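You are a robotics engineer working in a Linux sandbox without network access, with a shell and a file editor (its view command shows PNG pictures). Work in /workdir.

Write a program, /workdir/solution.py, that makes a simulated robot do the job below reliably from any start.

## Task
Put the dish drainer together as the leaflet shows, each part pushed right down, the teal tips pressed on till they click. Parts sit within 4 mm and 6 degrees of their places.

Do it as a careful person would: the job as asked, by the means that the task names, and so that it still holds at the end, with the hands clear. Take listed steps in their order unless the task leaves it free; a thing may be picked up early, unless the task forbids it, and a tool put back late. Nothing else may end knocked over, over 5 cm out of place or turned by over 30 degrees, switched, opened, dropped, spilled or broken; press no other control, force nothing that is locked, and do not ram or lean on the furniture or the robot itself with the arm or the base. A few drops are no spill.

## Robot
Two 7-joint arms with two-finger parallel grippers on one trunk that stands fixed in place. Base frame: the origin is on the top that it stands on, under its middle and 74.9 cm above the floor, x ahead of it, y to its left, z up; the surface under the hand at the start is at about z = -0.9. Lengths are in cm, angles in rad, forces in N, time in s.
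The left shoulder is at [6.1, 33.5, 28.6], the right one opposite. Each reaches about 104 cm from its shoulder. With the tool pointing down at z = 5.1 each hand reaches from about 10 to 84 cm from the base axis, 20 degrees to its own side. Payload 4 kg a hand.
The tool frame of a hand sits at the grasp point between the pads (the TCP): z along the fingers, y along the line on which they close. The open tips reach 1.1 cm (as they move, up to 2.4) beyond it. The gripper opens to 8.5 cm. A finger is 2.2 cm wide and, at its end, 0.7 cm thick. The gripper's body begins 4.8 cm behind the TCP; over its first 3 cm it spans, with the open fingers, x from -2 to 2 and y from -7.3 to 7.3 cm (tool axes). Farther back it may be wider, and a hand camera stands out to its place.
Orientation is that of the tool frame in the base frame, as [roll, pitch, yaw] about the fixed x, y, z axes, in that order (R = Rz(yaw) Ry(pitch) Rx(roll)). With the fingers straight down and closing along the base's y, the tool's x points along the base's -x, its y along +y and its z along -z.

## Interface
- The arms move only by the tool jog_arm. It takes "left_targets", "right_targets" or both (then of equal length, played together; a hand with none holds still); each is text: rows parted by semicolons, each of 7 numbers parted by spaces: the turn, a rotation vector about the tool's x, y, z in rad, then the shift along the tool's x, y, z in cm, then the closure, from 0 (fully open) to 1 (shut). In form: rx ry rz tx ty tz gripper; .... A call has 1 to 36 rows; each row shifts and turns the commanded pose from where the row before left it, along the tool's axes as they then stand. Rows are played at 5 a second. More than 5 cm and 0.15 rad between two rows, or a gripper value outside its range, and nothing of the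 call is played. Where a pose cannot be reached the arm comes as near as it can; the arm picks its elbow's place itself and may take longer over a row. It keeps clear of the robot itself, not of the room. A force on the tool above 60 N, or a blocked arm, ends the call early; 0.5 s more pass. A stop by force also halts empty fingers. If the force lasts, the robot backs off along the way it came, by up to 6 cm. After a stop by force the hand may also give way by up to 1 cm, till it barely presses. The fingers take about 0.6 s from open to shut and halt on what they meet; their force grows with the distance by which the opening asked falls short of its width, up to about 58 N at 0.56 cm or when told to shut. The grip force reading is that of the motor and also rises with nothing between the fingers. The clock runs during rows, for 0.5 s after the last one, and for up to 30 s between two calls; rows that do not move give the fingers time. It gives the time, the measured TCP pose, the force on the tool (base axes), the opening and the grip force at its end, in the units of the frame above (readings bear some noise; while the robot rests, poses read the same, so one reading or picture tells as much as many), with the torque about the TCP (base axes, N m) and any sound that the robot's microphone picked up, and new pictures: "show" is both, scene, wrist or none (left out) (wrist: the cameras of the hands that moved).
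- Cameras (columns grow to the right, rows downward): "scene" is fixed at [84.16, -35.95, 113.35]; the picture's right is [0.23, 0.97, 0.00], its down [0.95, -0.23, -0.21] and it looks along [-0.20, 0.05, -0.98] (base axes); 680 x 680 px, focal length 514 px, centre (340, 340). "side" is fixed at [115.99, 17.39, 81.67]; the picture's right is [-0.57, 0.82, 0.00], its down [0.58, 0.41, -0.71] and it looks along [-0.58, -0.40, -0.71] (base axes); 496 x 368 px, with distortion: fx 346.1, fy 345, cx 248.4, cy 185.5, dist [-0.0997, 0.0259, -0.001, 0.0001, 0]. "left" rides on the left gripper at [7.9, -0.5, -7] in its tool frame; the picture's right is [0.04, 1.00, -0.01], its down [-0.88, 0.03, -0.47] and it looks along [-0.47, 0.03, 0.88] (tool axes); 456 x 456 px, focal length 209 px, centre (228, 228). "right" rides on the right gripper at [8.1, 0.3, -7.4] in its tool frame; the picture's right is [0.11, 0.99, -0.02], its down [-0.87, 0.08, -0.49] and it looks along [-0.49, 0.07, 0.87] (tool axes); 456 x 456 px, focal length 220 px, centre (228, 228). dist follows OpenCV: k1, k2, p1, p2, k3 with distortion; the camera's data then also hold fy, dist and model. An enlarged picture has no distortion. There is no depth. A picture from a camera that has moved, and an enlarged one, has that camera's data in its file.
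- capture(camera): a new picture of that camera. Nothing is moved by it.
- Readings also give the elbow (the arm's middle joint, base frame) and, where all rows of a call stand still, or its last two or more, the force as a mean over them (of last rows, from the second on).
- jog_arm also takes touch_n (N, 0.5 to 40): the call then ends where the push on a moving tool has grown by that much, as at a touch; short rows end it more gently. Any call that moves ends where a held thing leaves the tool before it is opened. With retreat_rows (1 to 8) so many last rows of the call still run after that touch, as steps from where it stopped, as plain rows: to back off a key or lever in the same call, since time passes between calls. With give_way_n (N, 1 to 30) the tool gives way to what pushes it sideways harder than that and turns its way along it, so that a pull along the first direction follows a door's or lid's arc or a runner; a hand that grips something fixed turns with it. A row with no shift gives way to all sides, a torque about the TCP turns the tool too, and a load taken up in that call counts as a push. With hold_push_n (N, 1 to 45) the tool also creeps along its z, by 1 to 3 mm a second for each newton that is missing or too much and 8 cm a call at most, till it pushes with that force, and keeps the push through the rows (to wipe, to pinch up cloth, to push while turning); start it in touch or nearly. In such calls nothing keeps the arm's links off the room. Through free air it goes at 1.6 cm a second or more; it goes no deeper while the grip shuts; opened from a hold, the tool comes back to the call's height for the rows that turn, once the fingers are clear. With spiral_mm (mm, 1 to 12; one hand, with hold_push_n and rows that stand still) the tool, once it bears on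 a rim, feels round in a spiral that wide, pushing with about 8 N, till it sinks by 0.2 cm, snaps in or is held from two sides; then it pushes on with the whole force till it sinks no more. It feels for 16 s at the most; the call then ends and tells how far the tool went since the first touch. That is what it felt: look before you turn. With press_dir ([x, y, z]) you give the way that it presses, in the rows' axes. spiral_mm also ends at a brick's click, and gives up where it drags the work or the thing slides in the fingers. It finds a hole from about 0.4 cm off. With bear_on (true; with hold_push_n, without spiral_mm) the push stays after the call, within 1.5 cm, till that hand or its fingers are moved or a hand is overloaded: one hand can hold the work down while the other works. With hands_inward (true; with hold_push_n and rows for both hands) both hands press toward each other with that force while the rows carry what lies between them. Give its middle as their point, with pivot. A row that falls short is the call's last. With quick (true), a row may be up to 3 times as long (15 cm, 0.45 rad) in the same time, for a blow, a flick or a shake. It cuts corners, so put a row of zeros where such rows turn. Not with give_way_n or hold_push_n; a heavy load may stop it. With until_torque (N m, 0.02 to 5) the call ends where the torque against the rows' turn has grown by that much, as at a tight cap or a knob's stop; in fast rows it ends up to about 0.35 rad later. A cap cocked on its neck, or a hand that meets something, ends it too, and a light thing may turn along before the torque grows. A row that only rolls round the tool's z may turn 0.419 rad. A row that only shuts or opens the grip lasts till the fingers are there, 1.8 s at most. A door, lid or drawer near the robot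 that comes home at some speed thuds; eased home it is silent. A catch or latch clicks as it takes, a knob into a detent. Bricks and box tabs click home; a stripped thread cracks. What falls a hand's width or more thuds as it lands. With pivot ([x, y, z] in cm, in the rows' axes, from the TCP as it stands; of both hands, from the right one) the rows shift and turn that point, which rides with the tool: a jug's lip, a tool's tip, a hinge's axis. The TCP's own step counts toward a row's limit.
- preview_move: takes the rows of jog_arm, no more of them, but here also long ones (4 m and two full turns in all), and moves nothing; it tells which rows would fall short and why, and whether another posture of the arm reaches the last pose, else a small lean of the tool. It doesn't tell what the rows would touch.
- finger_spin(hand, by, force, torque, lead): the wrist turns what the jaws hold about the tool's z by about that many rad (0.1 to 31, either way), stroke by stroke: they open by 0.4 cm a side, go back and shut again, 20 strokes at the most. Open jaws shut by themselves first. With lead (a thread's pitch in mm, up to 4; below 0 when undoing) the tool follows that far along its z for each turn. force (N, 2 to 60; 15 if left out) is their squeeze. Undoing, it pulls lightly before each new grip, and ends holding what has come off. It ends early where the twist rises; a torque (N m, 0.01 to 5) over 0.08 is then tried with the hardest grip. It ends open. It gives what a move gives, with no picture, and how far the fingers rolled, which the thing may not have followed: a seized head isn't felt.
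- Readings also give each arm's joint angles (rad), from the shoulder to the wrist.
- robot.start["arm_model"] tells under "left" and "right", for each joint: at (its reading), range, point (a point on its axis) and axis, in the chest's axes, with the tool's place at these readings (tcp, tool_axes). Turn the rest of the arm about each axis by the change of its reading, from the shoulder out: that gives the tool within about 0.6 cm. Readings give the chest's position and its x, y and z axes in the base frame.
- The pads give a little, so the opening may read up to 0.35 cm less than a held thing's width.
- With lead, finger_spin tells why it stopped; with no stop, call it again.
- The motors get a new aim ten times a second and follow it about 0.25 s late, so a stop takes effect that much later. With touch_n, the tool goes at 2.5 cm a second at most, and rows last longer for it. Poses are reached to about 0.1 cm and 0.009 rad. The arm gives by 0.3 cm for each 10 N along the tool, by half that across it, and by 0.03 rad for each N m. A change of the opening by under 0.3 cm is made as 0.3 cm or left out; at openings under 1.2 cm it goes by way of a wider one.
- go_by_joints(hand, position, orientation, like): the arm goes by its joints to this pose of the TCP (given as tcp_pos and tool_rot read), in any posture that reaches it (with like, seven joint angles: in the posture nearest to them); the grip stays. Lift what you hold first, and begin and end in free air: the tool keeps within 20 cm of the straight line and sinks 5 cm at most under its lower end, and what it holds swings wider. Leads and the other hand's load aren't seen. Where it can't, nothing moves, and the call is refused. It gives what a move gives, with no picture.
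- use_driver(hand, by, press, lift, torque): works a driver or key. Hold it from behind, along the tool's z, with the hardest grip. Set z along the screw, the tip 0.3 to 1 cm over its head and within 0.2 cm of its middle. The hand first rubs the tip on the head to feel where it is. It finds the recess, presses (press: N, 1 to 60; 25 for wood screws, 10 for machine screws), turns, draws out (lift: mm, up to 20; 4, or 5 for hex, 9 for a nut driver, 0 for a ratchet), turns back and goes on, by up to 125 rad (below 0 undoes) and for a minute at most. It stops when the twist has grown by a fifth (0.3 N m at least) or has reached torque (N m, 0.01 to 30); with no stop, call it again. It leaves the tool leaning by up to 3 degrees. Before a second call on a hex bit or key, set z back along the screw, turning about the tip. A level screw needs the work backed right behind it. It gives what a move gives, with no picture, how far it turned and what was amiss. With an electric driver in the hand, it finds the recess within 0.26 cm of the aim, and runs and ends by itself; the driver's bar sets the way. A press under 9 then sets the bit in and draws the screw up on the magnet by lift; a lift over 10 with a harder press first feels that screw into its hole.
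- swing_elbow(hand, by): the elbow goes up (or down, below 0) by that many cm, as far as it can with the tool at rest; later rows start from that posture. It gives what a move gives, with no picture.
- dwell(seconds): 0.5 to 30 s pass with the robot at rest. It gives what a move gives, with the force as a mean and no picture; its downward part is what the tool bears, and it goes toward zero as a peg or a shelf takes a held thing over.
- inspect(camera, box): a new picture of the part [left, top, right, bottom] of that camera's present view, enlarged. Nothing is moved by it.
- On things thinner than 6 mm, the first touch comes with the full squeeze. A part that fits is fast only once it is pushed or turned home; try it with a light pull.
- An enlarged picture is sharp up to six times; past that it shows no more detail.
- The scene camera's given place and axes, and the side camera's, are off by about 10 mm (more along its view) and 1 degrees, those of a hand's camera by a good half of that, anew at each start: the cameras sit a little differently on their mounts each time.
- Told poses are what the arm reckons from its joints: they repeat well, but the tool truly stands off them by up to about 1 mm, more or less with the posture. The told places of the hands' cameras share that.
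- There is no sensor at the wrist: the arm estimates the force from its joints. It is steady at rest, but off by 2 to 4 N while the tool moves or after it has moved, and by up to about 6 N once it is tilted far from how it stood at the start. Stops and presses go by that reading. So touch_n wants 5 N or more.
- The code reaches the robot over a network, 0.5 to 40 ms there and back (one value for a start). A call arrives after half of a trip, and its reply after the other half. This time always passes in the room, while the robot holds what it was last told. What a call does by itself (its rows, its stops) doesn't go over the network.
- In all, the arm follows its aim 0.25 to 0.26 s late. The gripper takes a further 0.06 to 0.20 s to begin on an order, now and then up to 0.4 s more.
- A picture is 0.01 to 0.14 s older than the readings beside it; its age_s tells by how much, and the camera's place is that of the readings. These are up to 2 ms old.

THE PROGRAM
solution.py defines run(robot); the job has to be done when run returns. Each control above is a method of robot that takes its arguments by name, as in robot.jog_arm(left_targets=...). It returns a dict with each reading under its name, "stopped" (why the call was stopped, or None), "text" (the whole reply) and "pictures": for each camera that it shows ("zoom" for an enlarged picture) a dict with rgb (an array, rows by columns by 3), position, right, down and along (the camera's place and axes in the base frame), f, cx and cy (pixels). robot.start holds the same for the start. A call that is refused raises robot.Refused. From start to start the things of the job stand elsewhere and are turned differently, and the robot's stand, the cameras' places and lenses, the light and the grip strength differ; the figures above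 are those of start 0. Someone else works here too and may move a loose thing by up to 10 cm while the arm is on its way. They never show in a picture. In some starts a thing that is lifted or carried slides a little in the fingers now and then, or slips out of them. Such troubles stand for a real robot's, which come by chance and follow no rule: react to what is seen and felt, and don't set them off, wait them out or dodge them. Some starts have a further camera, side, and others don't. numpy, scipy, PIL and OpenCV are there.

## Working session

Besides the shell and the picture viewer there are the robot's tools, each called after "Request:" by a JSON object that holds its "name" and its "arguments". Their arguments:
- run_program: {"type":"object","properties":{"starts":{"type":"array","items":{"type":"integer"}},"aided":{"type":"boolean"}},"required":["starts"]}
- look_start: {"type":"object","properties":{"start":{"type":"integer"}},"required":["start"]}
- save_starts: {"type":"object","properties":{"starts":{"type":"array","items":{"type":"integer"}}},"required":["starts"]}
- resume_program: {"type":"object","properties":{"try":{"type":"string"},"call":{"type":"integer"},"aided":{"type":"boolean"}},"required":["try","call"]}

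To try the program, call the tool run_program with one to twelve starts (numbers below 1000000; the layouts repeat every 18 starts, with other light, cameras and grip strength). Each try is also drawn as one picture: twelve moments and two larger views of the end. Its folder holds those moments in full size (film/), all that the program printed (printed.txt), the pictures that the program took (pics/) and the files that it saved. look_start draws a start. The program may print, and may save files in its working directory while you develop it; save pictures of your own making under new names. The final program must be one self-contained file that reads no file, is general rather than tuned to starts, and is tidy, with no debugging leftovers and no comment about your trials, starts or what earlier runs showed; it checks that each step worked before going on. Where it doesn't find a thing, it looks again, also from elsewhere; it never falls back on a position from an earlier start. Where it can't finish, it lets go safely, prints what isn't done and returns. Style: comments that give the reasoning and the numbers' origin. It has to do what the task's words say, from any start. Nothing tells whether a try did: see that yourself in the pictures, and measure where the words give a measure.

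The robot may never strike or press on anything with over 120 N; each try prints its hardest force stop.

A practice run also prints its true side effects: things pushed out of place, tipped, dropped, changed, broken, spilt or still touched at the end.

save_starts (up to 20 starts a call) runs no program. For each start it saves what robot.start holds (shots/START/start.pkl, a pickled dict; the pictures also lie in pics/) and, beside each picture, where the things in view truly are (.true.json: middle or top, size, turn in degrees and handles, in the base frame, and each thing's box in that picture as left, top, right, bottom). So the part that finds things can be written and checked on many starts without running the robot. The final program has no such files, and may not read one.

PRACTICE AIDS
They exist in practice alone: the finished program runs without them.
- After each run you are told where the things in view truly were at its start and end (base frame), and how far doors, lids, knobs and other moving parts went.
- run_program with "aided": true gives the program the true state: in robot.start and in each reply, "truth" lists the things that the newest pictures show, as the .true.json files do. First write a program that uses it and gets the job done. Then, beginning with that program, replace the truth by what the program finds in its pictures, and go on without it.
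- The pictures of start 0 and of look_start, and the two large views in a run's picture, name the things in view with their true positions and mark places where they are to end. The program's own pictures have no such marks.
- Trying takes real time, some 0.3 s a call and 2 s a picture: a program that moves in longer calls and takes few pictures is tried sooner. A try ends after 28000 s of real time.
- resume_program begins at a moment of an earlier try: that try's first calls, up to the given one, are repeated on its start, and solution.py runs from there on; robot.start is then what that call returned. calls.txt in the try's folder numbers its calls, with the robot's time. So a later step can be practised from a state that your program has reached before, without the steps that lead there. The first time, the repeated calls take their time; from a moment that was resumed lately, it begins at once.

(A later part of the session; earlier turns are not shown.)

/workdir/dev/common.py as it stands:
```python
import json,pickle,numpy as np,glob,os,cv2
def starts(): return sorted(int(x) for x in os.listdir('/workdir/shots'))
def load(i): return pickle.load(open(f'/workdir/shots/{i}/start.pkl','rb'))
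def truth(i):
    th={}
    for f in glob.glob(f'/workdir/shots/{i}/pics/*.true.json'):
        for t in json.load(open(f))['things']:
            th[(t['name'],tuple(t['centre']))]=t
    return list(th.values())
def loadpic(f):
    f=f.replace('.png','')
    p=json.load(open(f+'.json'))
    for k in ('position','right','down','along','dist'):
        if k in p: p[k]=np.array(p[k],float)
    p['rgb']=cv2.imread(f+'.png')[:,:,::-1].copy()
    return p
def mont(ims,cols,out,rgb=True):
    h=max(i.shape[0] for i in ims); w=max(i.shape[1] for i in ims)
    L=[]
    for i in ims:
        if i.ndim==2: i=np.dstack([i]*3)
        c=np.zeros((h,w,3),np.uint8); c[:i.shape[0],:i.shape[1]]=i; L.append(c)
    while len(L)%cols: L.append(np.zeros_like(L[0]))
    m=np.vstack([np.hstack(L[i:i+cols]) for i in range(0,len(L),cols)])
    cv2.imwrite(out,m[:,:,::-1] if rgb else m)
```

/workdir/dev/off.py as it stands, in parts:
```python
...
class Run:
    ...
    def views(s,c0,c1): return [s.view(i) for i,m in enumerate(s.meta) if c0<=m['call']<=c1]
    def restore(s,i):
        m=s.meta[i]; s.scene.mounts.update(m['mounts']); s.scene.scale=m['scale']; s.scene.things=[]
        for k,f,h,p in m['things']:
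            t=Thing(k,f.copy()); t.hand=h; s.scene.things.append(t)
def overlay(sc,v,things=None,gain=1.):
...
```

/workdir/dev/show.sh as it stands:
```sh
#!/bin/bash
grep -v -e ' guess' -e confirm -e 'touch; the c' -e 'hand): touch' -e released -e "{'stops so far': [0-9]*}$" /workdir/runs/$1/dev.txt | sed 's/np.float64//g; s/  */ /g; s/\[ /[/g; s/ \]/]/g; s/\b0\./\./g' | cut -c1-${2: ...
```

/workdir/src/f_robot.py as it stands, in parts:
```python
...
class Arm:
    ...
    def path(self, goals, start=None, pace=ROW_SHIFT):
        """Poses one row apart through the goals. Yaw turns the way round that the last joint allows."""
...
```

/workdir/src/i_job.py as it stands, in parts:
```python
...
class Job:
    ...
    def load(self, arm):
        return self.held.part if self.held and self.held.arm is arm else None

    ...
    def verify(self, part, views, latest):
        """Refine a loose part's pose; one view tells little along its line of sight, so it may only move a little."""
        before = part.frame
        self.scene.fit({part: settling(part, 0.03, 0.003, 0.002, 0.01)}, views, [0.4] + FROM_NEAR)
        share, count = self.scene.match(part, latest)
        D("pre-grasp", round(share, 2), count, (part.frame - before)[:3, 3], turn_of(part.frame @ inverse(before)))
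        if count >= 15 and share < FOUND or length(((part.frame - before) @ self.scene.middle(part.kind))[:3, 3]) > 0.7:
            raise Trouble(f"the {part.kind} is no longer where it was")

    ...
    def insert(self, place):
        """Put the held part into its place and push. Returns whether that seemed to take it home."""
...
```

```bash
cd /workdir && cat > dev/ev.sh <<'EOF'
#!/bin/bash
# events of a run, without the routine lines
bash /workdir/dev/show.sh $1 ${2:-150} | grep -v -e ' lock ' -e ' CAL' -e ' push ' -e ' sight ' -e 'pre-grasp' -e '> jog_arm.* touch' -e 'CHECK' | awk '!($3=="fallen" && $(NF)!="" && (($5+0<.5 && $5!="hoop")||($5=="hoop" && $6+0<.5)))' | sed -E 's/(\.[0-9][0-9])[0-9]+/\1/g' | awk '{k=$0; sub(/^ *[0-9.]+ #[0-9]+/,"",k); if(k!=p)print; p=k}'
EOF
bash dev/ev.sh 014_start7 | head -90
```

```text
 112.3 #94 SEARCH [57.01, 6.71] 50 20
 133.9 #120 SEARCH [46.98, -54.95] 70 20
 133.9 #120 === PLAN 0 low hoop right cost .4 at [50.67 -60.73 -.09] lean .00 .00 open 2.4 [. . .74]
 152.2 #129 gripped .72 of .75 [.2, 1.7, 4.4] [-.02 -.06 -.02]
 158.6 #133 > jog_arm {} {'heard': 'thud'}
 161.1 #135 TROUBLE practice drop
 161.1 #135 DROPPED at [41.15 -30.22 18.63]
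 179.5 #161 SEARCH [41.90, -30.36] 92 20
 179.5 #161 fallen low hoop .93 888 [37.50 -33.03 1.30] up [-.22 .94 .23] overlap .00 gap -.01
 179.5 #161 FOUND low hoop .93 [37.50 -33.03 1.30] up [-.22 .94 .23]
 179.5 #161 fallen low hoop .92 879 [37.50 -33.03 1.30] up [.22 -.94 .23] overlap 1.00 gap -.01
 179.5 #161 fallen low hoop .92 876 [37.50 -33.05 1.30] up [.22 -.94 .22] overlap 1.00 gap -.00
 179.5 #161 fallen low hoop .59 785 [37.21 -34.20 .89] up [-.23 .94 -.22] overlap .61 gap -.22
 179.5 #161 fallen low hoop .58 886 [38.74 -33.32 1.30] up [-.23 -.94 .22] overlap .61 gap -.03
 179.5 #161 fallen low hoop .58 787 [37.21 -34.2 .88] up [.23 -.94 -.22] overlap .61 gap -.23
 179.5 #161 fallen low hoop .57 893 [38.74 -33.32 1.30] up [.23 .94 .22] overlap .61 gap -.02
 179.5 #162 TRUTH [('low teal hoop', [37.5, -33.0, 1.4], 76, 77.0)]
 179.5 #162 missing {}
 179.5 #162 === PLAN 0 low hoop right cost .5 at [51.91 -48.94 -.09] lean .00 .00 open 2.4 [. . .74]
 208.2 #171 gripped .72 of .75 [-1.6, 1.1, 1.9] [.00 .01 .09]
 223.2 #184 touch .02 [.02 .05 .03] [-.5, 3.5, 3.8]
 232.7 #195 === PLAN 1 low hoop right cost .8 at [51.91 -54.82 -.08] lean .15 .15 open 2.4 [. . .74]
 244.5 #203 gripped .72 of .75 [-.7, 2.6, 1.1] [-.04 -.09 .01]
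 249.6 #207 > jog_arm {} {'heard': 'thud'}
 252.2 #209 TROUBLE practice drop
 252.2 #209 DROPPED at [46.51 -41.01 18.65]
 271.1 #235 SEARCH [46.45, -41.11] 127 20
 271.1 #235 fallen low hoop .92 875 [46.75 -46.90 .97] up [.05 .94 .32] overlap .00 gap -.08
 271.1 #235 FOUND low hoop .92 [46.75 -46.90 .97] up [.05 .94 .32]
 271.1 #235 fallen low hoop .64 740 [47.97 -47.15 .71] up [-.33 .94 .06] overlap .83 gap -.86
 271.1 #235 fallen low hoop .63 742 [47.97 -47.15 .72] up [.32 -.94 .06] overlap .83 gap -.85
 271.1 #235 fallen low hoop .57 853 [46.90 -45.68 .60] up [-.33 -.94 -.05] overlap .70 gap -.87
 271.1 #235 fallen low hoop .57 862 [46.91 -45.68 .63] up [-.32 -.94 -.06] overlap .70 gap -.79
 271.1 #236 TRUTH [('low teal hoop', [37.5, -33.0, 1.4], 77, 77.0), ('low teal hoop', [46.7, -46.9, 1.0], 71, 46.0)]
 271.1 #236 missing {}
 271.1 #236 === PLAN 1 low hoop right cost 5.9 at [49.27 -45.14 -.07] lean .30 .94 open 2.4 [.97 . 2.32]
 308.8 #246 gripped .76 of .75 [-.5, 1.1, 6.5] [-.01 -.14 .12]
 329.7 #260 touch .01 [.07 -.02 .01] [-2.3, .5, 1.4]
 340.1 #271 === PLAN 2 low hoop right cost 6.2 at [39.17 -35.71 .55] lean .42 .94 open 1.8 [. . 1.94]
 356.8 #279 gripped .76 of .75 [-1.0, 1.2, 5.7] [.05 -.06 .34]
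 361.3 #283 > jog_arm {} {'heard': 'thud'}
 364.3 #285 TROUBLE practice drop
 364.3 #285 DROPPED at [36.95 -27.69 18.27]
 386.1 #302 > jog_arm {} {'right hand out of reach, approached as far as the arm can': "row 15 (row 15: the arm would meet the robot's body; short by 
 386.1 #302 TROUBLE the right arm did not get there: out of reach
 386.1 #302 TROUBLE skipped
 386.1 #302 FAILED a low hoop could not be fitted
 386.1 #302 === PLAN 3 tall hoop right cost .0 at [41.74 -50.24 -.10] lean .00 .00 open 2.4 [. . .74]
 404.0 #307 TROUBLE the tall hoop is no longer where it was
 423.5 #333 SEARCH [41.74, -50.23] 174 20
 423.5 #333 gone? tall hoop .06 1023 [40.99 -60.71 -.09]
 423.5 #333 gone? tall hoop .17 1003 [43.47 -55.13 -.09]
 423.5 #333 gone? tall hoop .2 990 [41.75 -50.22 -.10]
 423.5 #333 fallen tall hoop .92 1192 [42.46 -55.73 .29] up [-. 1. .] overlap .00 gap -.02
 423.5 #333 FOUND tall hoop .92 [42.46 -55.73 .29] up [-. 1. .]
 423.5 #333 fallen tall hoop .92 1025 [33.25 -55.61 .74] up [.05 -.98 -.18] overlap .00 gap -.09
 423.5 #333 FOUND tall hoop .92 [33.25 -55.61 .74] up [.05 -.98 -.18]
 423.5 #333 fallen tall hoop .87 1176 [37.96 -53.9 1.42] up [.12 -.99 -.01] overlap .00 gap .60
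 423.5 #333 FOUND tall hoop .87 [37.96 -53.9 1.42] up [.12 -.99 -.01]
 423.5 #333 fallen tall hoop .73 980 [41.13 -56.08 .29] up [-. -1. .] overlap .84 gap -.02
 423.5 #333 fallen tall hoop .71 983 [41.27 -56.04 .29] up [-. -1. .] overlap .84 gap -.02
 423.5 #333 fallen tall hoop .55 786 [42.01 -55.89 .03] up [.01 .99 .08] overlap .84 gap -.74
 423.5 #333 fallen tall hoop .52 1192 [43.37 -56.27 .30] up [-. -1. -.] overlap .65 gap -.02
 423.5 #333 fallen tall hoop .52 1106 [43.00 -54.84 .31] up [-. 1. -.] overlap .61 gap -.01
 460.2 #358 SEARCH [40.50, -18.23] 194 20
 460.2 #358 fallen low hoop .93 752 [40.44 -30.38 1.30] up [-.16 .94 .27] overlap .00 gap -.02
 460.2 #358 FOUND low hoop .93 [40.44 -30.38 1.30] up [-.16 .94 .27]
 460.2 #358 fallen low hoop .93 745 [40.44 -30.38 1.30] up [.16 -.94 .27] overlap 1.00 gap -.02
 460.2 #358 fallen low hoop .79 514 [41.02 -31.45 .87] up [.28 -.94 -.16] overlap .83 gap -1.50
 460.2 #358 fallen low hoop .57 656 [41.64 -29.82 1.60] up [.23 .97 .02] overlap .83 gap -.53
 460.2 #358 fallen low hoop .55 750 [40.52 -30.48 1.79] up [.17 -.98 .08] overlap .70 gap .57
 460.2 #358 fallen low hoop .55 593 [40.92 -30.48 1.18] up [.16 .94 -.26] overlap .87 gap -1.06
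 460.2 #359 TRUTH [('tall black hoop', [33.2, -55.6, .8], 101, -179.0), ('tall black hoop', [42.4, -55.8, .3], 90, 164.0), ('tall black hoop', [37.9, 
 460.2 #359 missing {}
 460.2 #359 === PLAN 3 tall hoop right cost 5.9 at [39.92 -49.40 1.49] lean .81 .79 open 2.4 [. . 2.26]
 500.7 #369 gripped .76 of .75 [-2.1, -1.8, .7] [.16 -.03 .25]
 512.6 #375 TROUBLE practice drop
 512.6 #375 DROPPED at [38.32 -35.95 19.86]
 537.6 #392 > jog_arm {} {'right hand out of reach, approached as far as the arm can': 'row 34 (row 34: joint 6, 7 at its end (1 is at the shoulder); 
 537.6 #392 TROUBLE the right arm did not get there: out of reach
 537.6 #392 === PLAN 3 tall hoop right cost 7.0 at [37.71 -56.95 .29] lean .79 .79 open 2.4 [-.97 . 2.32]
 542.4 #393 > jog_arm {} {'right hand out of reach, approached as far as the arm can': 'row 10 (row 10: joint 6, 7 at its end (1 is at the shoulder); 
 542.4 #393 TROUBLE the right arm did not get there: out of reach
 542.4 #393 === PLAN 3 tall hoop right cost 7.0 at [37.71 -56.95 .29] lean .79 .79 open 2.4 [-.97 . 2.32]
 545.3 #394 > jog_arm {} {'right hand out of reach, approached as far as the arm can': 'row 1 (row 1: joint 6, 7 at its end (1 is at the shoulder); sh
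 545.3 #394 TROUBLE the right arm did not get there: out of reach
 545.3 #394 === PLAN 3 tall hoop right cost 7.0 at [37.71 -56.95 .29] lean .79 .79 open 2.4 [-.97 . 2.32]
 548.2 #395 > jog_arm {} {'right hand out of reach, approached as far as the arm can': 'row 1 (row 1: joint 6, 7 at its end (1 is at the shoulder); sh
 548.2 #395 TROUBLE the right arm did not get there: out of reach
 548.2 #395 === PLAN 3 tall hoop right cost 7.0 at [37.71 -56.95 .29] lean .79 .79 open 2.4 [-.97 . 2.32]
```

```bash
cd /workdir/dev && cat > calls.py <<'EOF'
import sys,pickle,glob,numpy as np
np.set_printoptions(precision=2,suppress=True,linewidth=200)
_,C=pickle.load(open(glob.glob('/workdir/runs/'+sys.argv[1])[0]+'/log.pkl','rb'))
for i in range(int(sys.argv[2]),int(sys.argv[3])+1):
    n,k,r,_=C[i-1]
    if n in('inspect','capture'): continue
    s=k.get('hand') or ('left' if 'left_targets' in k else 'right')
    print('#%d'%i,n[:4],s[0],len(k.get(s+'_targets','').split(';')),np.round(r[s+'_tcp_pos'],1),np.array(r[s+'_tool_rot']),'j',np.array(r[s+'_joint angles']),'w',r[s+'_gripper_width'],(r['stopped'] or '')[:40],*[str(v)[:260] for a,v in r.items() if 'reach' in a or a=='heard'])
EOF
python3 calls.py 014_start7 285 308; python3 calls.py 014_start7 359 394
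```

```text
#285 jog_ r 2 [ 37.  -27.7  18.3] [-3.14  0.1   0.27] j [-0.71  0.59 -1.29  1.99  0.59  1.15 -0.58] w 0.0 
#286 jog_ l 16 [33.9 58.9 39.6] [3.14 0.   0.75] j [-0.69  0.15  0.08  1.41 -0.01  1.58  0.01] w 8.52 
#287 jog_ r 16 [ 34.2 -15.4  35.9] [3.11 0.27 1.55] j [-0.18  0.55 -1.53  1.53  0.64  1.84  0.23] w 8.52 
#292 jog_ r 12 [ 48.  -28.5  35.2] [3.14 0.19 0.09] j [-0.45  0.61 -1.09  1.19  0.46  1.8  -0.44] w 8.52 
#297 jog_ r 12 [ 38.1 -44.7  35.9] [-3.11  0.27 -1.36] j [-1.21  0.27 -0.87  1.51 -0.04  1.57 -1.02] w 8.52 
#302 jog_ r 16 [ -2.2 -34.1  40.4] [ 3.13  0.54 -3.04] j [-0.55 -1.13  0.53  1.85  0.03  2.05 -2.15] w 8.52  row 15 (row 15: the arm would meet the robot's body; short by 1.8 cm and 0.07 rad)
#303 jog_ r 22 [ 34.  -58.9  39.5] [ 3.14  0.01 -0.75] j [ 1.44 -0.65  1.36  1.42  0.66  1.82 -0.7 ] w 8.52 
#304 go_b r 1 [ 34.  -59.   39.5] [-3.14  0.   -0.75] j [-0.75  0.16  0.    1.4   0.    1.58  0.  ] w 8.52 
#305 jog_ l 14 [37.2  5.6 32. ] [2.85 0.34 0.52] j [-0.02  0.24 -0.52  1.67 -0.33  1.2  -0.95] w 8.52 
#306 jog_ r 9 [ 41.7 -50.3  14.2] [-3.14 -0.   -0.63] j [-0.55  0.42 -0.13  1.92  0.07  0.8  -0.24] w 8.52 
#308 jog_ l 15 [33.9 58.9 39.6] [3.14 0.   0.75] j [-0.68  0.16  0.09  1.4  -0.01  1.58  0.01] w 8.52 
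#360 jog_ r 14 [ 34.  -59.   39.6] [ 3.14  0.   -0.75] j [-0.57  0.16  0.22  1.4  -0.03  1.59  0.04] w 8.52 
#361 jog_ l 15 [50.5 -0.6 32. ] [3.   0.48 0.54] j [ 0.25  0.74 -0.36  0.88 -0.25  1.66 -1.11] w 8.52 
#362 jog_ r 21 [ 32.5 -58.4  14.4] [ 2.97  0.8  -2.1 ] j [-0.95  0.79  0.36  1.62 -0.64  1.56 -0.45] w 8.52 
#364 jog_ r 3 [ 32.5 -58.4  14.4] [ 2.97  0.8  -2.1 ] j [-0.95  0.79  0.36  1.62 -0.64  1.56 -0.45] w 2.4 
#365 jog_ r 16 [ 32.6 -58.4   6.6] [ 2.97  0.8  -2.1 ] j [-0.96  0.94  0.33  1.64 -0.69  1.43 -0.36] w 2.4 
#367 jog_ r 10 [ 33.5 -55.3   3.4] [ 2.98  0.8  -2.09] j [-0.94  0.97  0.3   1.73 -0.74  1.32 -0.31] w 2.4 
#368 jog_ r 3 [ 33.6 -55.3   3. ] [ 2.98  0.8  -2.09] j [-0.94  0.98  0.3   1.73 -0.74  1.31 -0.31] w 2.4 
#369 jog_ r 2 [ 33.5 -55.3   3.1] [ 2.98  0.79 -2.09] j [-0.93  0.98  0.3   1.73 -0.74  1.31 -0.31] w 0.76 
#370 jog_ r 4 [ 33.6 -55.3   5.5] [ 2.98  0.79 -2.09] j [-0.93  0.92  0.31  1.74 -0.73  1.34 -0.34] w 0.76 
#371 jog_ r 4 [ 33.6 -55.3  14.5] [ 2.98  0.79 -2.09] j [-0.9   0.75  0.34  1.72 -0.66  1.5  -0.45] w 0.76 
#372 jog_ r 26 [ 37.4 -37.4  19.7] [ 3.07 -0.19  0.1 ] j [-0.13  0.04 -0.02  2.24  0.05  0.65  0.17] w 0.76 
#373 jog_ r 2 [ 38.3 -36.   19.9] [ 3.08 -0.27  0.28] j [-0.17  0.02 -0.02  2.29 -0.11  0.56  0.51] w 2.28 
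#374 jog_ r 4 [ 38.3 -36.   19.9] [ 3.08 -0.27  0.28] j [-0.17  0.02 -0.02  2.29 -0.11  0.56  0.51] w 2.28 
#375 jog_ r 2 [ 38.3 -36.   19.9] [ 3.08 -0.27  0.28] j [-0.17  0.02 -0.02  2.29 -0.11  0.56  0.51] w 0.0 
#376 jog_ l 17 [34.  58.9 39.5] [-3.14  0.    0.75] j [-0.68  0.16  0.08  1.4  -0.01  1.58  0.01] w 8.52 
#377 jog_ r 17 [ 35.6 -17.8  36. ] [3.11 0.27 1.47] j [ 0.33  0.18 -0.41  1.54  0.27  1.62  0.72] w 8.52 
#382 jog_ r 12 [ 48.3 -31.9  35.2] [-3.14  0.19  0.02] j [ 0.01  0.41 -0.02  1.21  0.    1.71 -0.01] w 8.52 
#387 jog_ r 13 [ 37.  -47.3  36. ] [-3.11  0.27 -1.44] j [-0.34  0.17  0.36  1.54 -0.26  1.61 -0.74] w 8.52 
#392 jog_ r 36 [ -2.2 -33.6  40.5] [3.13 0.54 2.9 ] j [-0.12 -1.29  0.    1.84  0.06  2.05  3.06] w 8.52  row 34 (row 34: joint 6, 7 at its end (1 is at the shoulder); short by 0.7 cm and 0.07 rad)
#393 jog_ r 24 [ 12.6 -43.7  40.1] [ 3.13  0.33 -2.32] j [ 1.22 -1.13  0.21  1.87  0.31  2.05  3.06] w 8.52  row 10 (row 10: joint 6, 7 at its end (1 is at the shoulder); short by 1.3 cm and 0.087 rad)
#394 jog_ r 15 [ 12.7 -43.7  40. ] [ 3.14  0.33 -2.31] j [ 1.23 -1.13  0.21  1.87  0.31  2.05  3.06] w 8.52  row 1 (row 1: joint 6, 7 at its end (1 is at the shoulder); short by 1.8 cm and 0.105 rad)
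```

View /workdir/runs/014_start7/film.png

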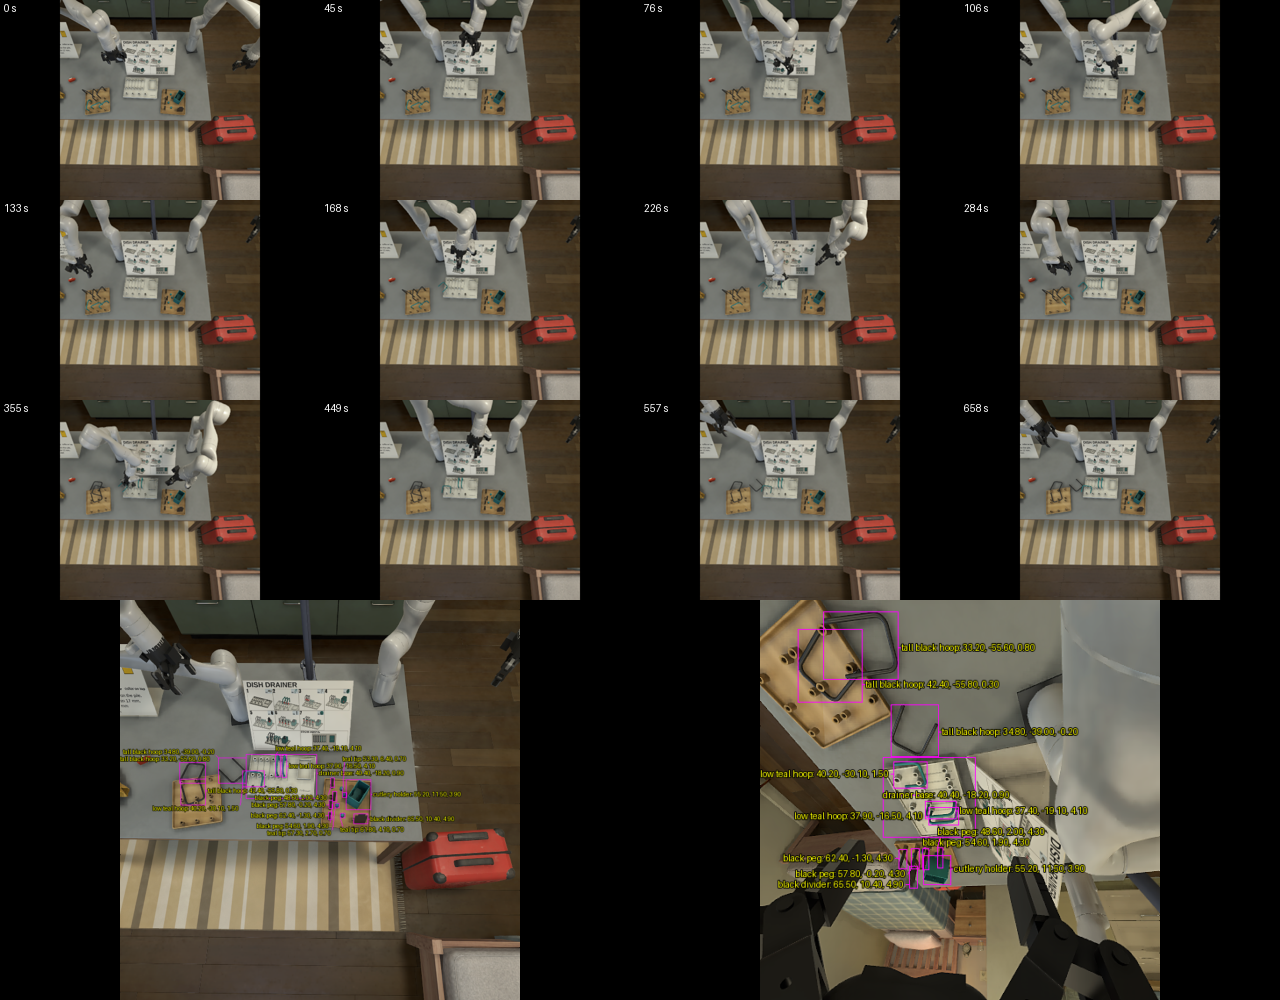

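```bash
cd /workdir/dev && python3 calls.py 014_start7 237 256 | cut -c1-150; cat > /tmp/x.py <<'EOF'
import sys; sys.path.insert(0,'/workdir/dev')
from off import *
r=Run(sys.argv[1]); ims=[]
for v in r.views(int(sys.argv[2]),int(sys.argv[3]))[:8]:
    r.restore(v.n); ims.append(overlay(r.scene,v,None,1.2))
mont(ims,4,'/tmp/m.png')
EOF
cp /tmp/x.py see.py; python3 see.py 014_start7 237 256
```

```text
#237 jog_ r 10 [ 34.  -59.   39.5] [-3.14  0.   -0.75] j [-0.71  0.16  0.05  1.4  -0.01  1.58  0.01] w 8.52 
#238 jog_ l 14 [51.8  3.8 32. ] [3.03 0.51 0.62] j [ 0.17  0.73 -0.32  0.91 -0.28  1.68 -1.09] w 8.52 
#239 jog_ r 20 [ 42.7 -44.6  14.5] [-3.08  0.3  -2.49] j [-0.51  0.31  0.    2.16 -0.49  0.55 -1.59] w 8.52 
#241 jog_ r 3 [ 42.8 -44.6  14.5] [-3.08  0.3  -2.49] j [-0.52  0.31 -0.01  2.17 -0.5   0.53 -1.57] w 2.32 
#242 jog_ r 14 [ 42.7 -44.7   7.8] [-3.08  0.3  -2.49] j [-0.63  0.49 -0.16  2.24 -0.64  0.29 -1.4 ] w 2.32 
#244 jog_ r 10 [ 44.  -44.2   3.6] [-3.07  0.3  -2.49] j [-0.66  0.63 -0.26  2.24 -0.7   0.13 -1.34] w 2.32 
#245 jog_ r 3 [ 44.  -44.1   3.3] [-3.07  0.3  -2.49] j [-0.67  0.64 -0.27  2.24 -0.7   0.11 -1.34] w 2.36 
#246 jog_ r 2 [ 44.  -44.2   3.4] [-3.06  0.3  -2.49] j [-0.67  0.63 -0.27  2.24 -0.7   0.11 -1.34] w 0.76 
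#247 jog_ r 4 [ 44.  -44.1   5.8] [-3.07  0.3  -2.49] j [-0.61  0.55 -0.18  2.23 -0.69  0.21 -1.38] w 0.76 
#248 jog_ r 5 [ 44.  -44.2  16. ] [-3.07  0.29 -2.49] j [-0.44  0.29  0.04  2.12 -0.45  0.58 -1.66] w 0.76 
#249 jog_ r 36 [ 40.6 -22.8  16.5] [-3.14 -0.91  1.27] j [-1.28  1.39 -1.64  2.28  1.03  0.64  0.46] w 0.76 
#250 jog_ r 2 [ 40.6 -22.3  16.5] [ 3.14 -0.94  1.38] j [-1.24  1.48 -1.68  2.22  0.96  0.75  0.6 ] w 0.76 
#255 jog_ r 7 [ 40.9 -21.8   7.6] [ 3.13 -0.98  1.46] j [-1.22  1.69 -1.49  2.16  1.09  0.76  0.79] w 0.76 
```

View /tmp/m.png

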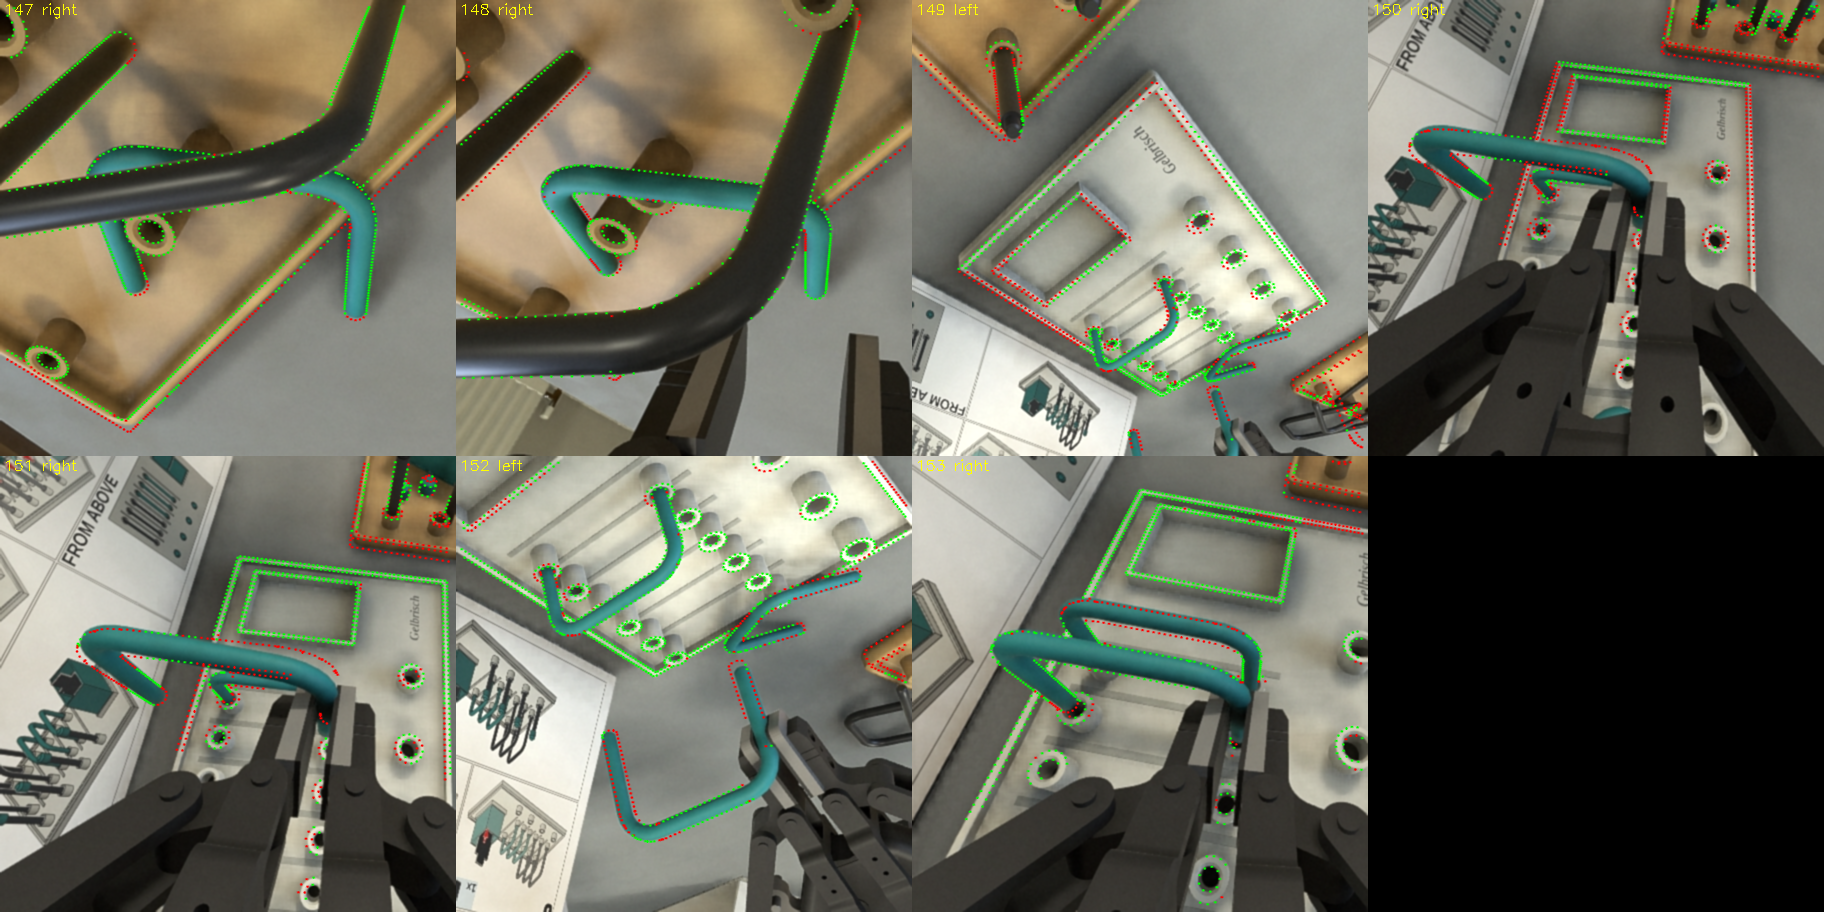

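```bash
cd /workdir && bash dev/ev.sh 014_start2 140 | grep -v -e ' fallen ' -e 'missing {}' -e 'practice drop' -e thud -e TRUTH | awk '{k=$0; sub(/^ *[0-9.]+ #[0-9]+/,"",k); if(!(k in s))print; s[k]=1}' | head -120
```

```text
 112.5 #94 SEARCH [51.85, 35.27] 50 20
 133.7 #120 SEARCH [50.74, -31.50] 70 20
 133.7 #120 === PLAN 0 low hoop right cost .1 at [52.06 -24.44 -.19] lean .00 .00 open 2.3 [. . .74]
 151.2 #128 gripped .72 of .75 [-2.4, -1.0, 1.7] [-.00 .05 -.00]
 157.8 #133 DROPPED at [49.85 -19.36 18.38]
 172.4 #158 SEARCH [49.86, -19.36] 92 20
 172.4 #159 === PLAN 0 low hoop right cost .1 at [52.06 -24.25 -.19] lean .00 .00 open 2.3 [. . .74]
 194.5 #167 gripped .72 of .75 [-.8, -.7, 1.5] [-.01 .00 .03]
 209.0 #180 touch -.01 [.00 .07 -.01] [-1.5, 1.0, 2.7]
 218.4 #191 === PLAN 1 low hoop right cost .4 at [53.99 -31.32 -.18] lean .00 .00 open 2.3 [. . .74]
 231.9 #200 gripped .72 of .75 [-1.8, -.5, .7] [.04 -.01 -.04]
 239.0 #206 DROPPED at [49.65 -23.55 18.47]
 256.7 #232 SEARCH [50.31, -23.31] 127 20
 256.7 #232 gone? tall hoop .21 1077 [45.31 -26.88 -.17]
 256.7 #232 FOUND tall hoop .97 [45.23 -22.41 1.02] up [.1 -.96 -.24]
 256.7 #232 FOUND low hoop .92 [53.09 -28.49 .23] up [-. -1. -.]
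 256.7 #233 === PLAN 1 low hoop right cost 1.0 at [47.05 -38.01 -.20] lean .00 .00 open 2.3 [. . .74]
 303.4 #242 gripped .72 of .75 [.4, -.2, .7] [.02 .00 .02]
 318.8 #255 touch -.04 [.03 .02 -.03] [-1.1, .3, 2.1]
 328.4 #266 === PLAN 2 low hoop right cost 6.7 at [55.22 -30.92 .23] lean .63 .94 open 2.3 [.97 . 2.32]
 345.6 #275 gripped .75 of .75 [-2.5, -1.0, 4.7] [.16 .02 .28]
 352.8 #281 DROPPED at [51.99 -19.76 15.39]
 369.5 #307 SEARCH [48.40, -21.02] 162 20
 369.5 #307 gone? tall hoop .19 1277 [44.88 -27.12 2.21]
 369.5 #307 FOUND tall hoop .94 [44.76 -19.02 .50] up [-.01 -.98 -.18]
 369.5 #307 FOUND low hoop .92 [49.68 -20.36 1.24] up [-.00 1. .01]
 369.5 #308 === PLAN 2 low hoop right cost 5.8 at [51.42 -23.08 1.19] lean .77 .79 open 2.3 [.97 . 2.32]
 425.3 #318 gripped .75 of .75 [-5.0, 1.4, 2.1] [.20 -.03 .19]
 441.4 #331 touch -.02 [.02 .00 -.02] [.8, .9, .4]
 451.3 #342 === PLAN 3 tall hoop right cost .1 at [44.19 -32.71 -.17] lean .00 .00 open 2.3 [. . .74]
 464.4 #350 gripped .72 of .75 [-1.5, 1.5, 2.3] [-.06 -.05 .03]
 465.9 #351 > jog_arm {} stopped in row 4 (right hand): the held thing left the tool; the commanded pose is now the {}
 465.9 #351 TROUBLE the right arm did not get there: stopped in row 4 (right hand): the held thing left the tool; the commanded pose is now 
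 465.9 #351 DROPPED at [44.2 -32.65 12.42]
 486.5 #378 SEARCH [44.25, -32.70] 197 20
 486.5 #379 === PLAN 3 tall hoop right cost .1 at [44.07 -32.65 -.17] lean .00 .00 open 2.3 [. . .74]
 508.6 #389 gripped .72 of .75 [-2.2, .3, 1.6] [.01 .01 .00]
 523.6 #402 touch -.03 [-.02 .03 -.03] [.3, .8, .6]
 532.9 #413 === PLAN 4 tall hoop right cost .2 at [58.60 -34.05 -.19] lean .00 .00 open 2.3 [. . .74]
 543.7 #420 gripped .72 of .75 [-.3, -.1, .2] [.10 -.01 .04]
 552.7 #426 DROPPED at [40.18 -9.12 21.56]
 571.3 #452 SEARCH [40.07, -9.12] 231 20
 571.3 #452 FOUND tall hoop .96 [39.71 -12.91 1.18] up [.03 .95 .29]
 571.3 #453 === PLAN 4 tall hoop right cost 5.0 at [38.72 -17.46 -.26] lean .33 .94 open 2.3 [.97 . 2.32]
 617.1 #463 gripped .75 of .75 [-2.5, -.6, 2.3] [.16 .1 .37]
 632.2 #476 touch -.04 [-.01 .03 -.04] [1.5, 1.5, 1.7]
 642.1 #487 === PLAN 5 tall hoop right cost 9.6 at [46.11 -24.01 1.40] lean .81 .94 open 2.3 [. . 2.27]
 645.8 #488 > jog_arm {} {'right hand out of reach, approached as far as the arm can': 'row 5 (row 5: joint 4 at its end (1 is at the should
 645.8 #488 TROUBLE the right arm did not get there: out of reach
 664.7 #514 SEARCH [44.71, -19.43] 263 20
 664.7 #515 === PLAN 5 tall hoop right cost 12.4 at [46.10 -24.06 1.40] lean .81 .94 open 2.3 [. . 2.27]
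 694.6 #525 gripped .75 of .75 [-5.1, .9, 1.8] [-.23 -.03 .20]
 702.1 #531 DROPPED at [45.97 -16.01 15.14]
 725.8 #557 SEARCH [42.06, -15.39] 285 20
 725.8 #557 FOUND tall hoop .96 [41.58 -18.73 -.32] up [. 1. -.]
 725.8 #558 === PLAN 5 tall hoop right cost 11.4 at [42.60 -23.49 -.32] lean .63 .94 open 2.3 [-.97 . 2.32]
 770.7 #568 TROUBLE the hand met something on its way down to the tall hoop
 795.4 #596 SEARCH [41.58, -18.73] 307 20
 795.4 #596 gone? hoop tray .24 988 [50.85 -31.63 -.62]
 795.4 #597 === PLAN 5 tall hoop right cost 14.9 at [42.61 -23.48 -.33] lean .63 .94 open 2.3 [-.97 . 2.32]
 845.1 #634 SEARCH [41.60, -18.72] 329 20
 845.1 #635 === PLAN 5 tall hoop left cost 10.8 at [42.58 -23.52 -.34] lean .79 .79 open 2.3 [-.97 . 2.32]
 875.3 #646 gripped .75 of .75 [2.9, -1.3, 3.2] [-.23 -.07 .14]
 891.2 #659 touch .43 [-. -.13 .44] [2.7, -3.9, -2.4]
 892.7 #660 > jog_arm {'hold_push_n': 12, 'press_dir': [.70, -.01, .71]} {'the left upper arm lean
 894.2 #661 > jog_arm {'hold_push_n': 20, 'press_dir': [.70, -.01, .70]} {'the left upper arm lea
 895.7 #662 > jog_arm {'hold_push_n': 26, 'press_dir': [.70, -.02, .70]} {'the left upper arm le
 897.2 #663 > jog_arm {'hold_push_n': 31, 'press_dir': [.70, -.02, .70]} {'the left upper arm lea
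 898.7 #664 > jog_arm {'hold_push_n': 1, 'press_dir': [.70, -.02, .70]} {'the left upper arm lean
 900.3 #665 > jog_arm {} {'the left upper arm leant on something, up to 5 N': ''}
 903.1 #666 > jog_arm {} stopped in row 4 (left hand): the arm was blocked (upper arm on something outside); the co {'the left upper arm lea
 903.1 #666 TROUBLE the left arm did not get there: stopped in row 4 (left hand): the arm was blocked (upper arm on something outside); the 
 904.4 #667 > jog_arm {} {'the left upper arm leant on something, up to 37 N': '', 'hardest press of base, trunk or arm so far': '51 N'}
 905.5 #668 > jog_arm {} {'the left upper arm leant on something, up to 10 N': '', 'hardest press of base, trunk or arm so far': '51 N'}
 906.9 #669 > jog_arm {} {'left hand out of reach, approached as far as the arm can': 'row 2 (row 2: joint 6 at its end (1 is at the shoulde
 906.9 #669 TROUBLE the left arm did not get there: out of reach
 906.9 #669 === TAMP 5 tall hoop right
 907.9 #670 > jog_arm {} {'left hand out of reach, approached as far as the arm can': 'row 1 (row 1: joint 6 at its end (1 is at the shoulde
 907.9 #670 === PLAN 5 tall hoop right cost 3.0 at [38.00 -9.72 .93] lean .14 .15 open 1.7 [. . 1.94]
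 913.5 #673 FAILED a tall hoop could not be fitted
 913.5 #673 === PLAN 6 holder left cost .0 at [48.29 41.17 -.20] lean .00 .00 open 6.8 [. . .57]
 916.4 #674 > jog_arm {} {'hardest press of base, trunk or arm so far': '51 N'}
 924.0 #684 FAILED a holder could not be fitted
 924.0 #684 === PLAN 8 peg left cost .0 at [43.19 30.97 -.18] lean .00 .00 open 2.7 [. . 1.15]
 932.3 #694 FAILED a peg could not be fitted
 932.3 #694 === PLAN 9 peg left cost .0 at [43.19 30.97 -.18] lean .00 .00 open 2.7 [. . 1.15]
 941.0 #704 === PLAN 10 peg left cost .0 at [43.19 30.97 -.18] lean .00 .00 open 2.7 [. . 1.15]
 952.4 #708 > go_by_joints {'hand': 'left', 'position': [34.01, 58.98, 39.58], 'orientation': [3.14, .0, .75], 'li
 961.1 #714 > jog_arm {'touch_n': 9.0} {'hardest press of base, trunk or arm so far': '51 N'}
 965.0 #717 gripped 1.08 of 1.12 [1.0, -1.6, -2.4] [-.01 -.03 .]
 973.8 #723 DROPPED at [45.46 17.24 19.5]
 990.7 #749 SEARCH [45.47, 17.24] 360 20
 990.7 #750 === PLAN 10 peg left cost .0 at [46.21 30.09 -.18] lean .00 .00 open 2.7 [. . 1.15]
1015.0 #759 gripped 1.11 of 1.12 [.9, -.3, -2.5] [.01 .08 .01]
1029.4 #772 touch -.01 [.04 -.02 -.00] [2.1, -.5, -1.1]
1030.9 #773 > jog_arm {'hold_push_n': 12, 'press_dir': [-.00, -.00, .99]} {'hardest press of
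1032.5 #774 > jog_arm {'hold_push_n': 20, 'press_dir': [.00, -.00, .99]} {'hardest press of base
1034.0 #775 > jog_arm {'hold_push_n': 1, 'press_dir': [.01, -.00, .99]} {'hardest press of base
1039.5 #783 === PLAN 11 peg left cost .0 at [56.84 29.2 -.18] lean .00 .00 open 2.7 [. . 1.15]
1043.2 #786 TROUBLE a peg near the peg has been moved
1061.4 #812 SEARCH [56.84, 29.2] 394 20
1061.4 #813 === PLAN 11 peg left cost .0 at [50.47 29.90 -.18] lean .00 .00 open 2.7 [. . 1.15]
1081.3 #822 gripped 1.11 of 1.12 [.5, 1.2, -2.2] [-.09 . .03]
1091.0 #828 DROPPED at [49.1 11.03 19.46]
1108.6 #854 SEARCH [49.17, 10.99] 416 20
1108.6 #854 FOUND peg .99 [58.52 16.54 -.18] up [. 1. .]
1108.6 #855 === PLAN 11 peg left cost .0 at [56.87 29.23 -.18] lean .00 .00 open 2.7 [. . 1.15]
1134.3 #864 gripped 1.08 of 1.12 [1.1, -1.5, .5] [-.00 .00 -.09]
1147.9 #877 touch .81 [.07 -.00 .81] [1.8, -.9, -3.2]
1149.4 #878 > jog_arm {'hold_push_n': 12, 'press_dir': [-.00, -.00, .99]} {'hardest press of 
1150.9 #879 > jog_arm {'hold_push_n': 12, 'press_dir': [.00, -.00, .99]} {'hardest press of ba
1152.4 #880 > jog_arm {'hold_push_n': 20, 'press_dir': [.00, -.00, .99]} {'hardest press of ba
1153.9 #881 > jog_arm {'hold_push_n': 1, 'press_dir': [.01, -.00, .99]} {'hardest press of ba
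1159.5 #889 === PLAN 14 tip left cost .3 at [52.41 33.91 -.22] lean .00 .00 open 3.2 [. . 1.84]
1171.7 #897 gripped 1.53 of 1.59 [1.2, -.7, -2.6] [.11 .03 -.01]
1180.0 #903 DROPPED at [51.12 23.61 14.12]
1197.6 #929 SEARCH [51.01, 23.63] 451 20
1197.6 #929 gone? peg .42 195 [59.45 36.87 -.29]
1197.6 #929 FOUND peg .98 [38.33 22.90 -.21] up [-. 1. -.]
1234.0 #954 SEARCH [51.80, 35.23] 471 20
```

```bash
cd /workdir/dev && python3 calls.py 014_start2 646 672 | cut -c1-140 | awk 'NR<7||NR>12'; python3 calls.py 014_start2 487 489 | cut -c1-300;  python3 calls.py 014_start2 564 569 | cut -c1-180; python3 - <<'EOF'
import pickle,numpy as np
_,C=pickle.load(open('/workdir/runs/014_start2/log.pkl','rb'))
print([C[i][2]['left_elbow'] for i in (645,648,658,664,665)])
print([C[i][2]['right_force'] for i in (565,566,567)])
EOF
cd ..; bash dev/ev.sh 014_start2 170 | grep -v -e 'missing {}' -e 'practice drop' -e thud -e 'hardest' | awk '$1>1195' | awk '!($3=="fallen" && $0~/overlap (1|\.[5-9])/)' | head -60; bash dev/show.sh 014_start2 | awk '$1>790 && $1<826' | cut -c1-170
```

```text
#646 jog_ l 2 [ 38.4 -21.6   1.8] [ 3.14 -0.79 -1.36] j [ 0.61  0.99 -0.38  1.89  0.37 -0.39  0.26] w 0.75 
#647 jog_ l 4 [ 38.3 -21.5   4.1] [ 3.13 -0.79 -1.36] j [ 0.59  0.94 -0.4   1.9   0.37 -0.34  0.25] w 0.75 
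#648 jog_ l 4 [ 38.3 -21.5  13.9] [ 3.13 -0.79 -1.36] j [ 0.5   0.74 -0.55  1.88  0.38 -0.1   0.19] w 0.75 
#649 jog_ l 15 [ 33.9 -10.9  14.2] [ 3.14  0.78 -1.68] j [1.22 1.23 0.09 0.55 0.31 2.05 0.56] w 0.75 
#654 jog_ l 7 [ 33.9 -11.1   5.5] [ 3.13  0.78 -1.69] j [1.22 1.34 0.07 0.58 0.29 1.91 0.52] w 0.75 
#657 jog_ l 1 [ 34.  -11.2   5.6] [ 3.12  0.78 -1.7 ] j [1.21 1.35 0.07 0.55 0.29 1.93 0.53] w 0.75 
#664 jog_ l 5 [ 34.  -11.4   3.8] [ 3.13  0.78 -1.7 ] j [1.21 1.38 0.07 0.55 0.29 1.92 0.52] w 0.75 
#665 jog_ l 2 [ 34.  -11.3   3.8] [ 3.13  0.78 -1.7 ] j [1.21 1.38 0.07 0.54 0.29 1.92 0.52] w 1.2 
#666 jog_ l 4 [ 34.1 -11.8   4.8] [ 3.12  0.78 -1.68] j [ 1.33  1.43  0.74  0.48 -0.27  1.98  0.71] w 1.2 stopped in row 4 (left hand): the 
#667 jog_ l 4 [ 34.1 -11.9   7.4] [ 3.12  0.78 -1.68] j [ 1.33  1.39  0.74  0.48 -0.26  2.    0.73] w 1.2 
#668 jog_ l 3 [ 33.7 -10.9  13.9] [ 3.12  0.78 -1.68] j [ 1.36  1.27  0.74  0.56 -0.2   2.04  0.78] w 1.2 
#669 jog_ l 30 [33.2 -9.7 19.1] [ 3.13  0.77 -1.67] j [1.3  1.14 0.42 0.62 0.08 2.06 0.69] w 1.2  row 2 (row 2: joint 6 at its end (1 is at 
#670 jog_ l 29 [33.1 -9.3 20.9] [ 3.13  0.76 -1.68] j [1.32 1.1  0.45 0.66 0.07 2.05 0.72] w 1.2  row 1 (row 1: joint 6 at its end (1 is at 
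#671 jog_ l 28 [32.9 -9.1 22.2] [-3.14  0.75 -1.68] j [1.32 1.07 0.46 0.67 0.07 2.06 0.72] w 1.2  row 1 (row 1: joint 6 at its end (1 is at 
#672 jog_ l 28 [32.8 -8.9 23.2] [-3.13  0.74 -1.68] j [1.35 1.05 0.5  0.69 0.06 2.05 0.74] w 1.2  row 1 (row 1: joint 6 at its end (1 is at 
#488 jog_ r 22 [ 43.1 -12.6  15.9] [ 3.13 -0.86  0.9 ] j [-0.64  0.7  -1.04  2.53  0.02 -0.46  0.81] w 8.52  row 5 (row 5: joint 4 at its end (1 is at the shoulder); short by 0.2 cm and 0.07 rad)
#489 jog_ l 14 [34.2 59.  39.6] [ 3.14 -0.    0.75] j [-0.83  0.17 -0.1   1.39  0.02  1.58 -0.02] w 8.52 
#564 jog_ r 3 [ 44.8 -15.6  14.2] [ 3.14 -0.63 -1.36] j [ 0.53  0.74 -0.41  1.63  0.76  1.38 -2.63] w 2.37 
#565 jog_ r 17 [ 44.8 -15.6   5.9] [ 3.14 -0.62 -1.36] j [ 0.55  0.89 -0.37  1.67  0.83  1.23 -2.75] w 2.37 
#567 jog_ r 10 [ 45.  -15.6   5.7] [ 3.14 -0.62 -1.37] j [ 0.55  0.89 -0.37  1.67  0.82  1.22 -2.75] w 2.37 stopped in row 3 (right hand): the force
#568 jog_ r 9 [ 45.  -15.7   5.7] [ 3.14 -0.62 -1.37] j [ 0.56  0.89 -0.36  1.67  0.82  1.22 -2.75] w 2.37 stopped in row 2 (right hand): the force
#569 jog_ r 4 [ 44.8 -15.7   8.2] [-3.14 -0.63 -1.37] j [ 0.56  0.84 -0.37  1.67  0.8   1.26 -2.72] w 2.37 
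[[35.12, 13.39, 51.9], [20.21, -3.98, 42.59], [20.9, -5.51, 36.9], [21.0, -5.49, 36.6], [16.5, -7.38, 34.1]]
1197.6 #929 SEARCH [51.01, 23.63] 451 20
1197.6 #929 gone? peg .42 195 [59.45 36.87 -.29]
1197.6 #929 fallen peg .98 381 [38.33 22.90 -.21] up [-. 1. -.] overlap .00 gap .00
1197.6 #929 FOUND peg .98 [38.33 22.90 -.21] up [-. 1. -.]
1234.0 #954 SEARCH [51.80, 35.23] 471 20
1234.0 #954 fallen tip .9 173 [46.41 23.31 .01] up [-. 1. .] overlap .00 gap -.00
1234.0 #954 FOUND tip .9 [46.41 23.31 .01] up [-. 1. .]
1234.0 #955 TRUTH [('black peg', [58.5, 16.6, -.1], 90, -2.0), ('black peg', [38.4, 22.8, -.1], 90, 26.0), ('teal tip', [46.5, 23.3, .1], 90, -58.0)]
1234.0 #955 === PLAN 14 tip left cost .4 at [48.25 34.68 -.24] lean .00 .00 open 3.2 [. . 1.84]
1268.7 #964 gripped 1.59 of 1.59 [1.0, -1.6, -2.0] [-.01 .01 .10]
1281.6 #977 touch .41 [.05 -.07 .40] [.3, -1.5, -2.6]
1289.5 #987 === PLAN 15 tip left cost .7 at [58.40 32.60 -.26] lean .00 .00 open 3.2 [. . 2.14]
1302.9 #995 gripped 1.59 of 1.59 [-.1, -.6, -2.7] [.00 .01 -.00]
1312.4 #1001 DROPPED at [48.68 5.65 14.44]
1330.2 #1027 SEARCH [48.67, 5.65] 506 20
1330.2 #1027 gone? tall hoop .46 657 [38.00 -9.72 .93]
1330.2 #1027 fallen tall hoop .88 676 [37.63 -9.11 6.10] up [.02 -.07 .99] overlap .06 gap .53
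1330.2 #1027 FOUND tall hoop .88 [37.63 -9.11 6.10] up [.02 -.07 .99]
1330.2 #1027 fallen tip .85 194 [46.37 14.18 1.40] up [. 1. -.] overlap .00 gap -.01
1330.2 #1027 FOUND tip .85 [46.37 14.18 1.40] up [. 1. -.]
1330.2 #1028 TRUTH [('black peg', [58.5, 16.6, -.1], 90, -2.0), ('black peg', [38.4, 22.8, -.1], 90, 26.0), ('teal tip', [46.4, 14.2, 1.4], 90, 35.0), ('teal tip', [46.5,
1330.2 #1028 === PLAN 15 tip left cost 3.2 at [42.21 34.48 -.23] lean .47 .47 open 3.2 [. . 2.34]
1361.7 #1030 > go_by_joints {'hand': 'left', 'position': [34.01, 58.98, 39.58], 'orientation': [3.14, .0, .75], 'like': [-.74, .5,
1377.5 #1038 gripped 1.56 of 1.59 [2.2, -1.1, -1.5] [-.03 -.02 -.04]
1391.7 #1052 touch .01 [.12 -.02 .00] [3.6, 1.0, -1.5]
1407.2 #1063 > go_by_joints {'hand': 'right', 'position': [34.01, -59.02, 39.58], 'orientation': [3.14, .0, -.75], 'like': [-.74, 
1407.2 #1063 real 1705 s; calls 1382 s of which pictures 184 s (538)
 795.4 #596 SEARCH [41.589, -18.732] 307 20
 795.4 #596 gone? hoop tray .24 988 [50.854 -31.636 -.628]
 795.4 #597 TRUTH [('tall black hoop', [41.6, -18.8, -.3], 90, 102.0)]
 795.4 #597 missing {}
 795.4 #597 === PLAN 5 tall hoop right cost 14.9 at [42.619 -23.485 -.338] lean .63 .94 open 2.3 [-.976 . 2.323]
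 813.3 #601 pre-grasp .97 311 [-.022 -.05 .002] [-.001 .002 -.]
 818.4 #604 pre-grasp .97 232 [.009 -.001 .004] [-.001 .004 .001]
 820.8 #606 TROUBLE the hand met something on its way down to the tall hoopTraceback (most recent call last):
  File "<stdin>", line 4, in <module>
KeyError: 'right_force'
```

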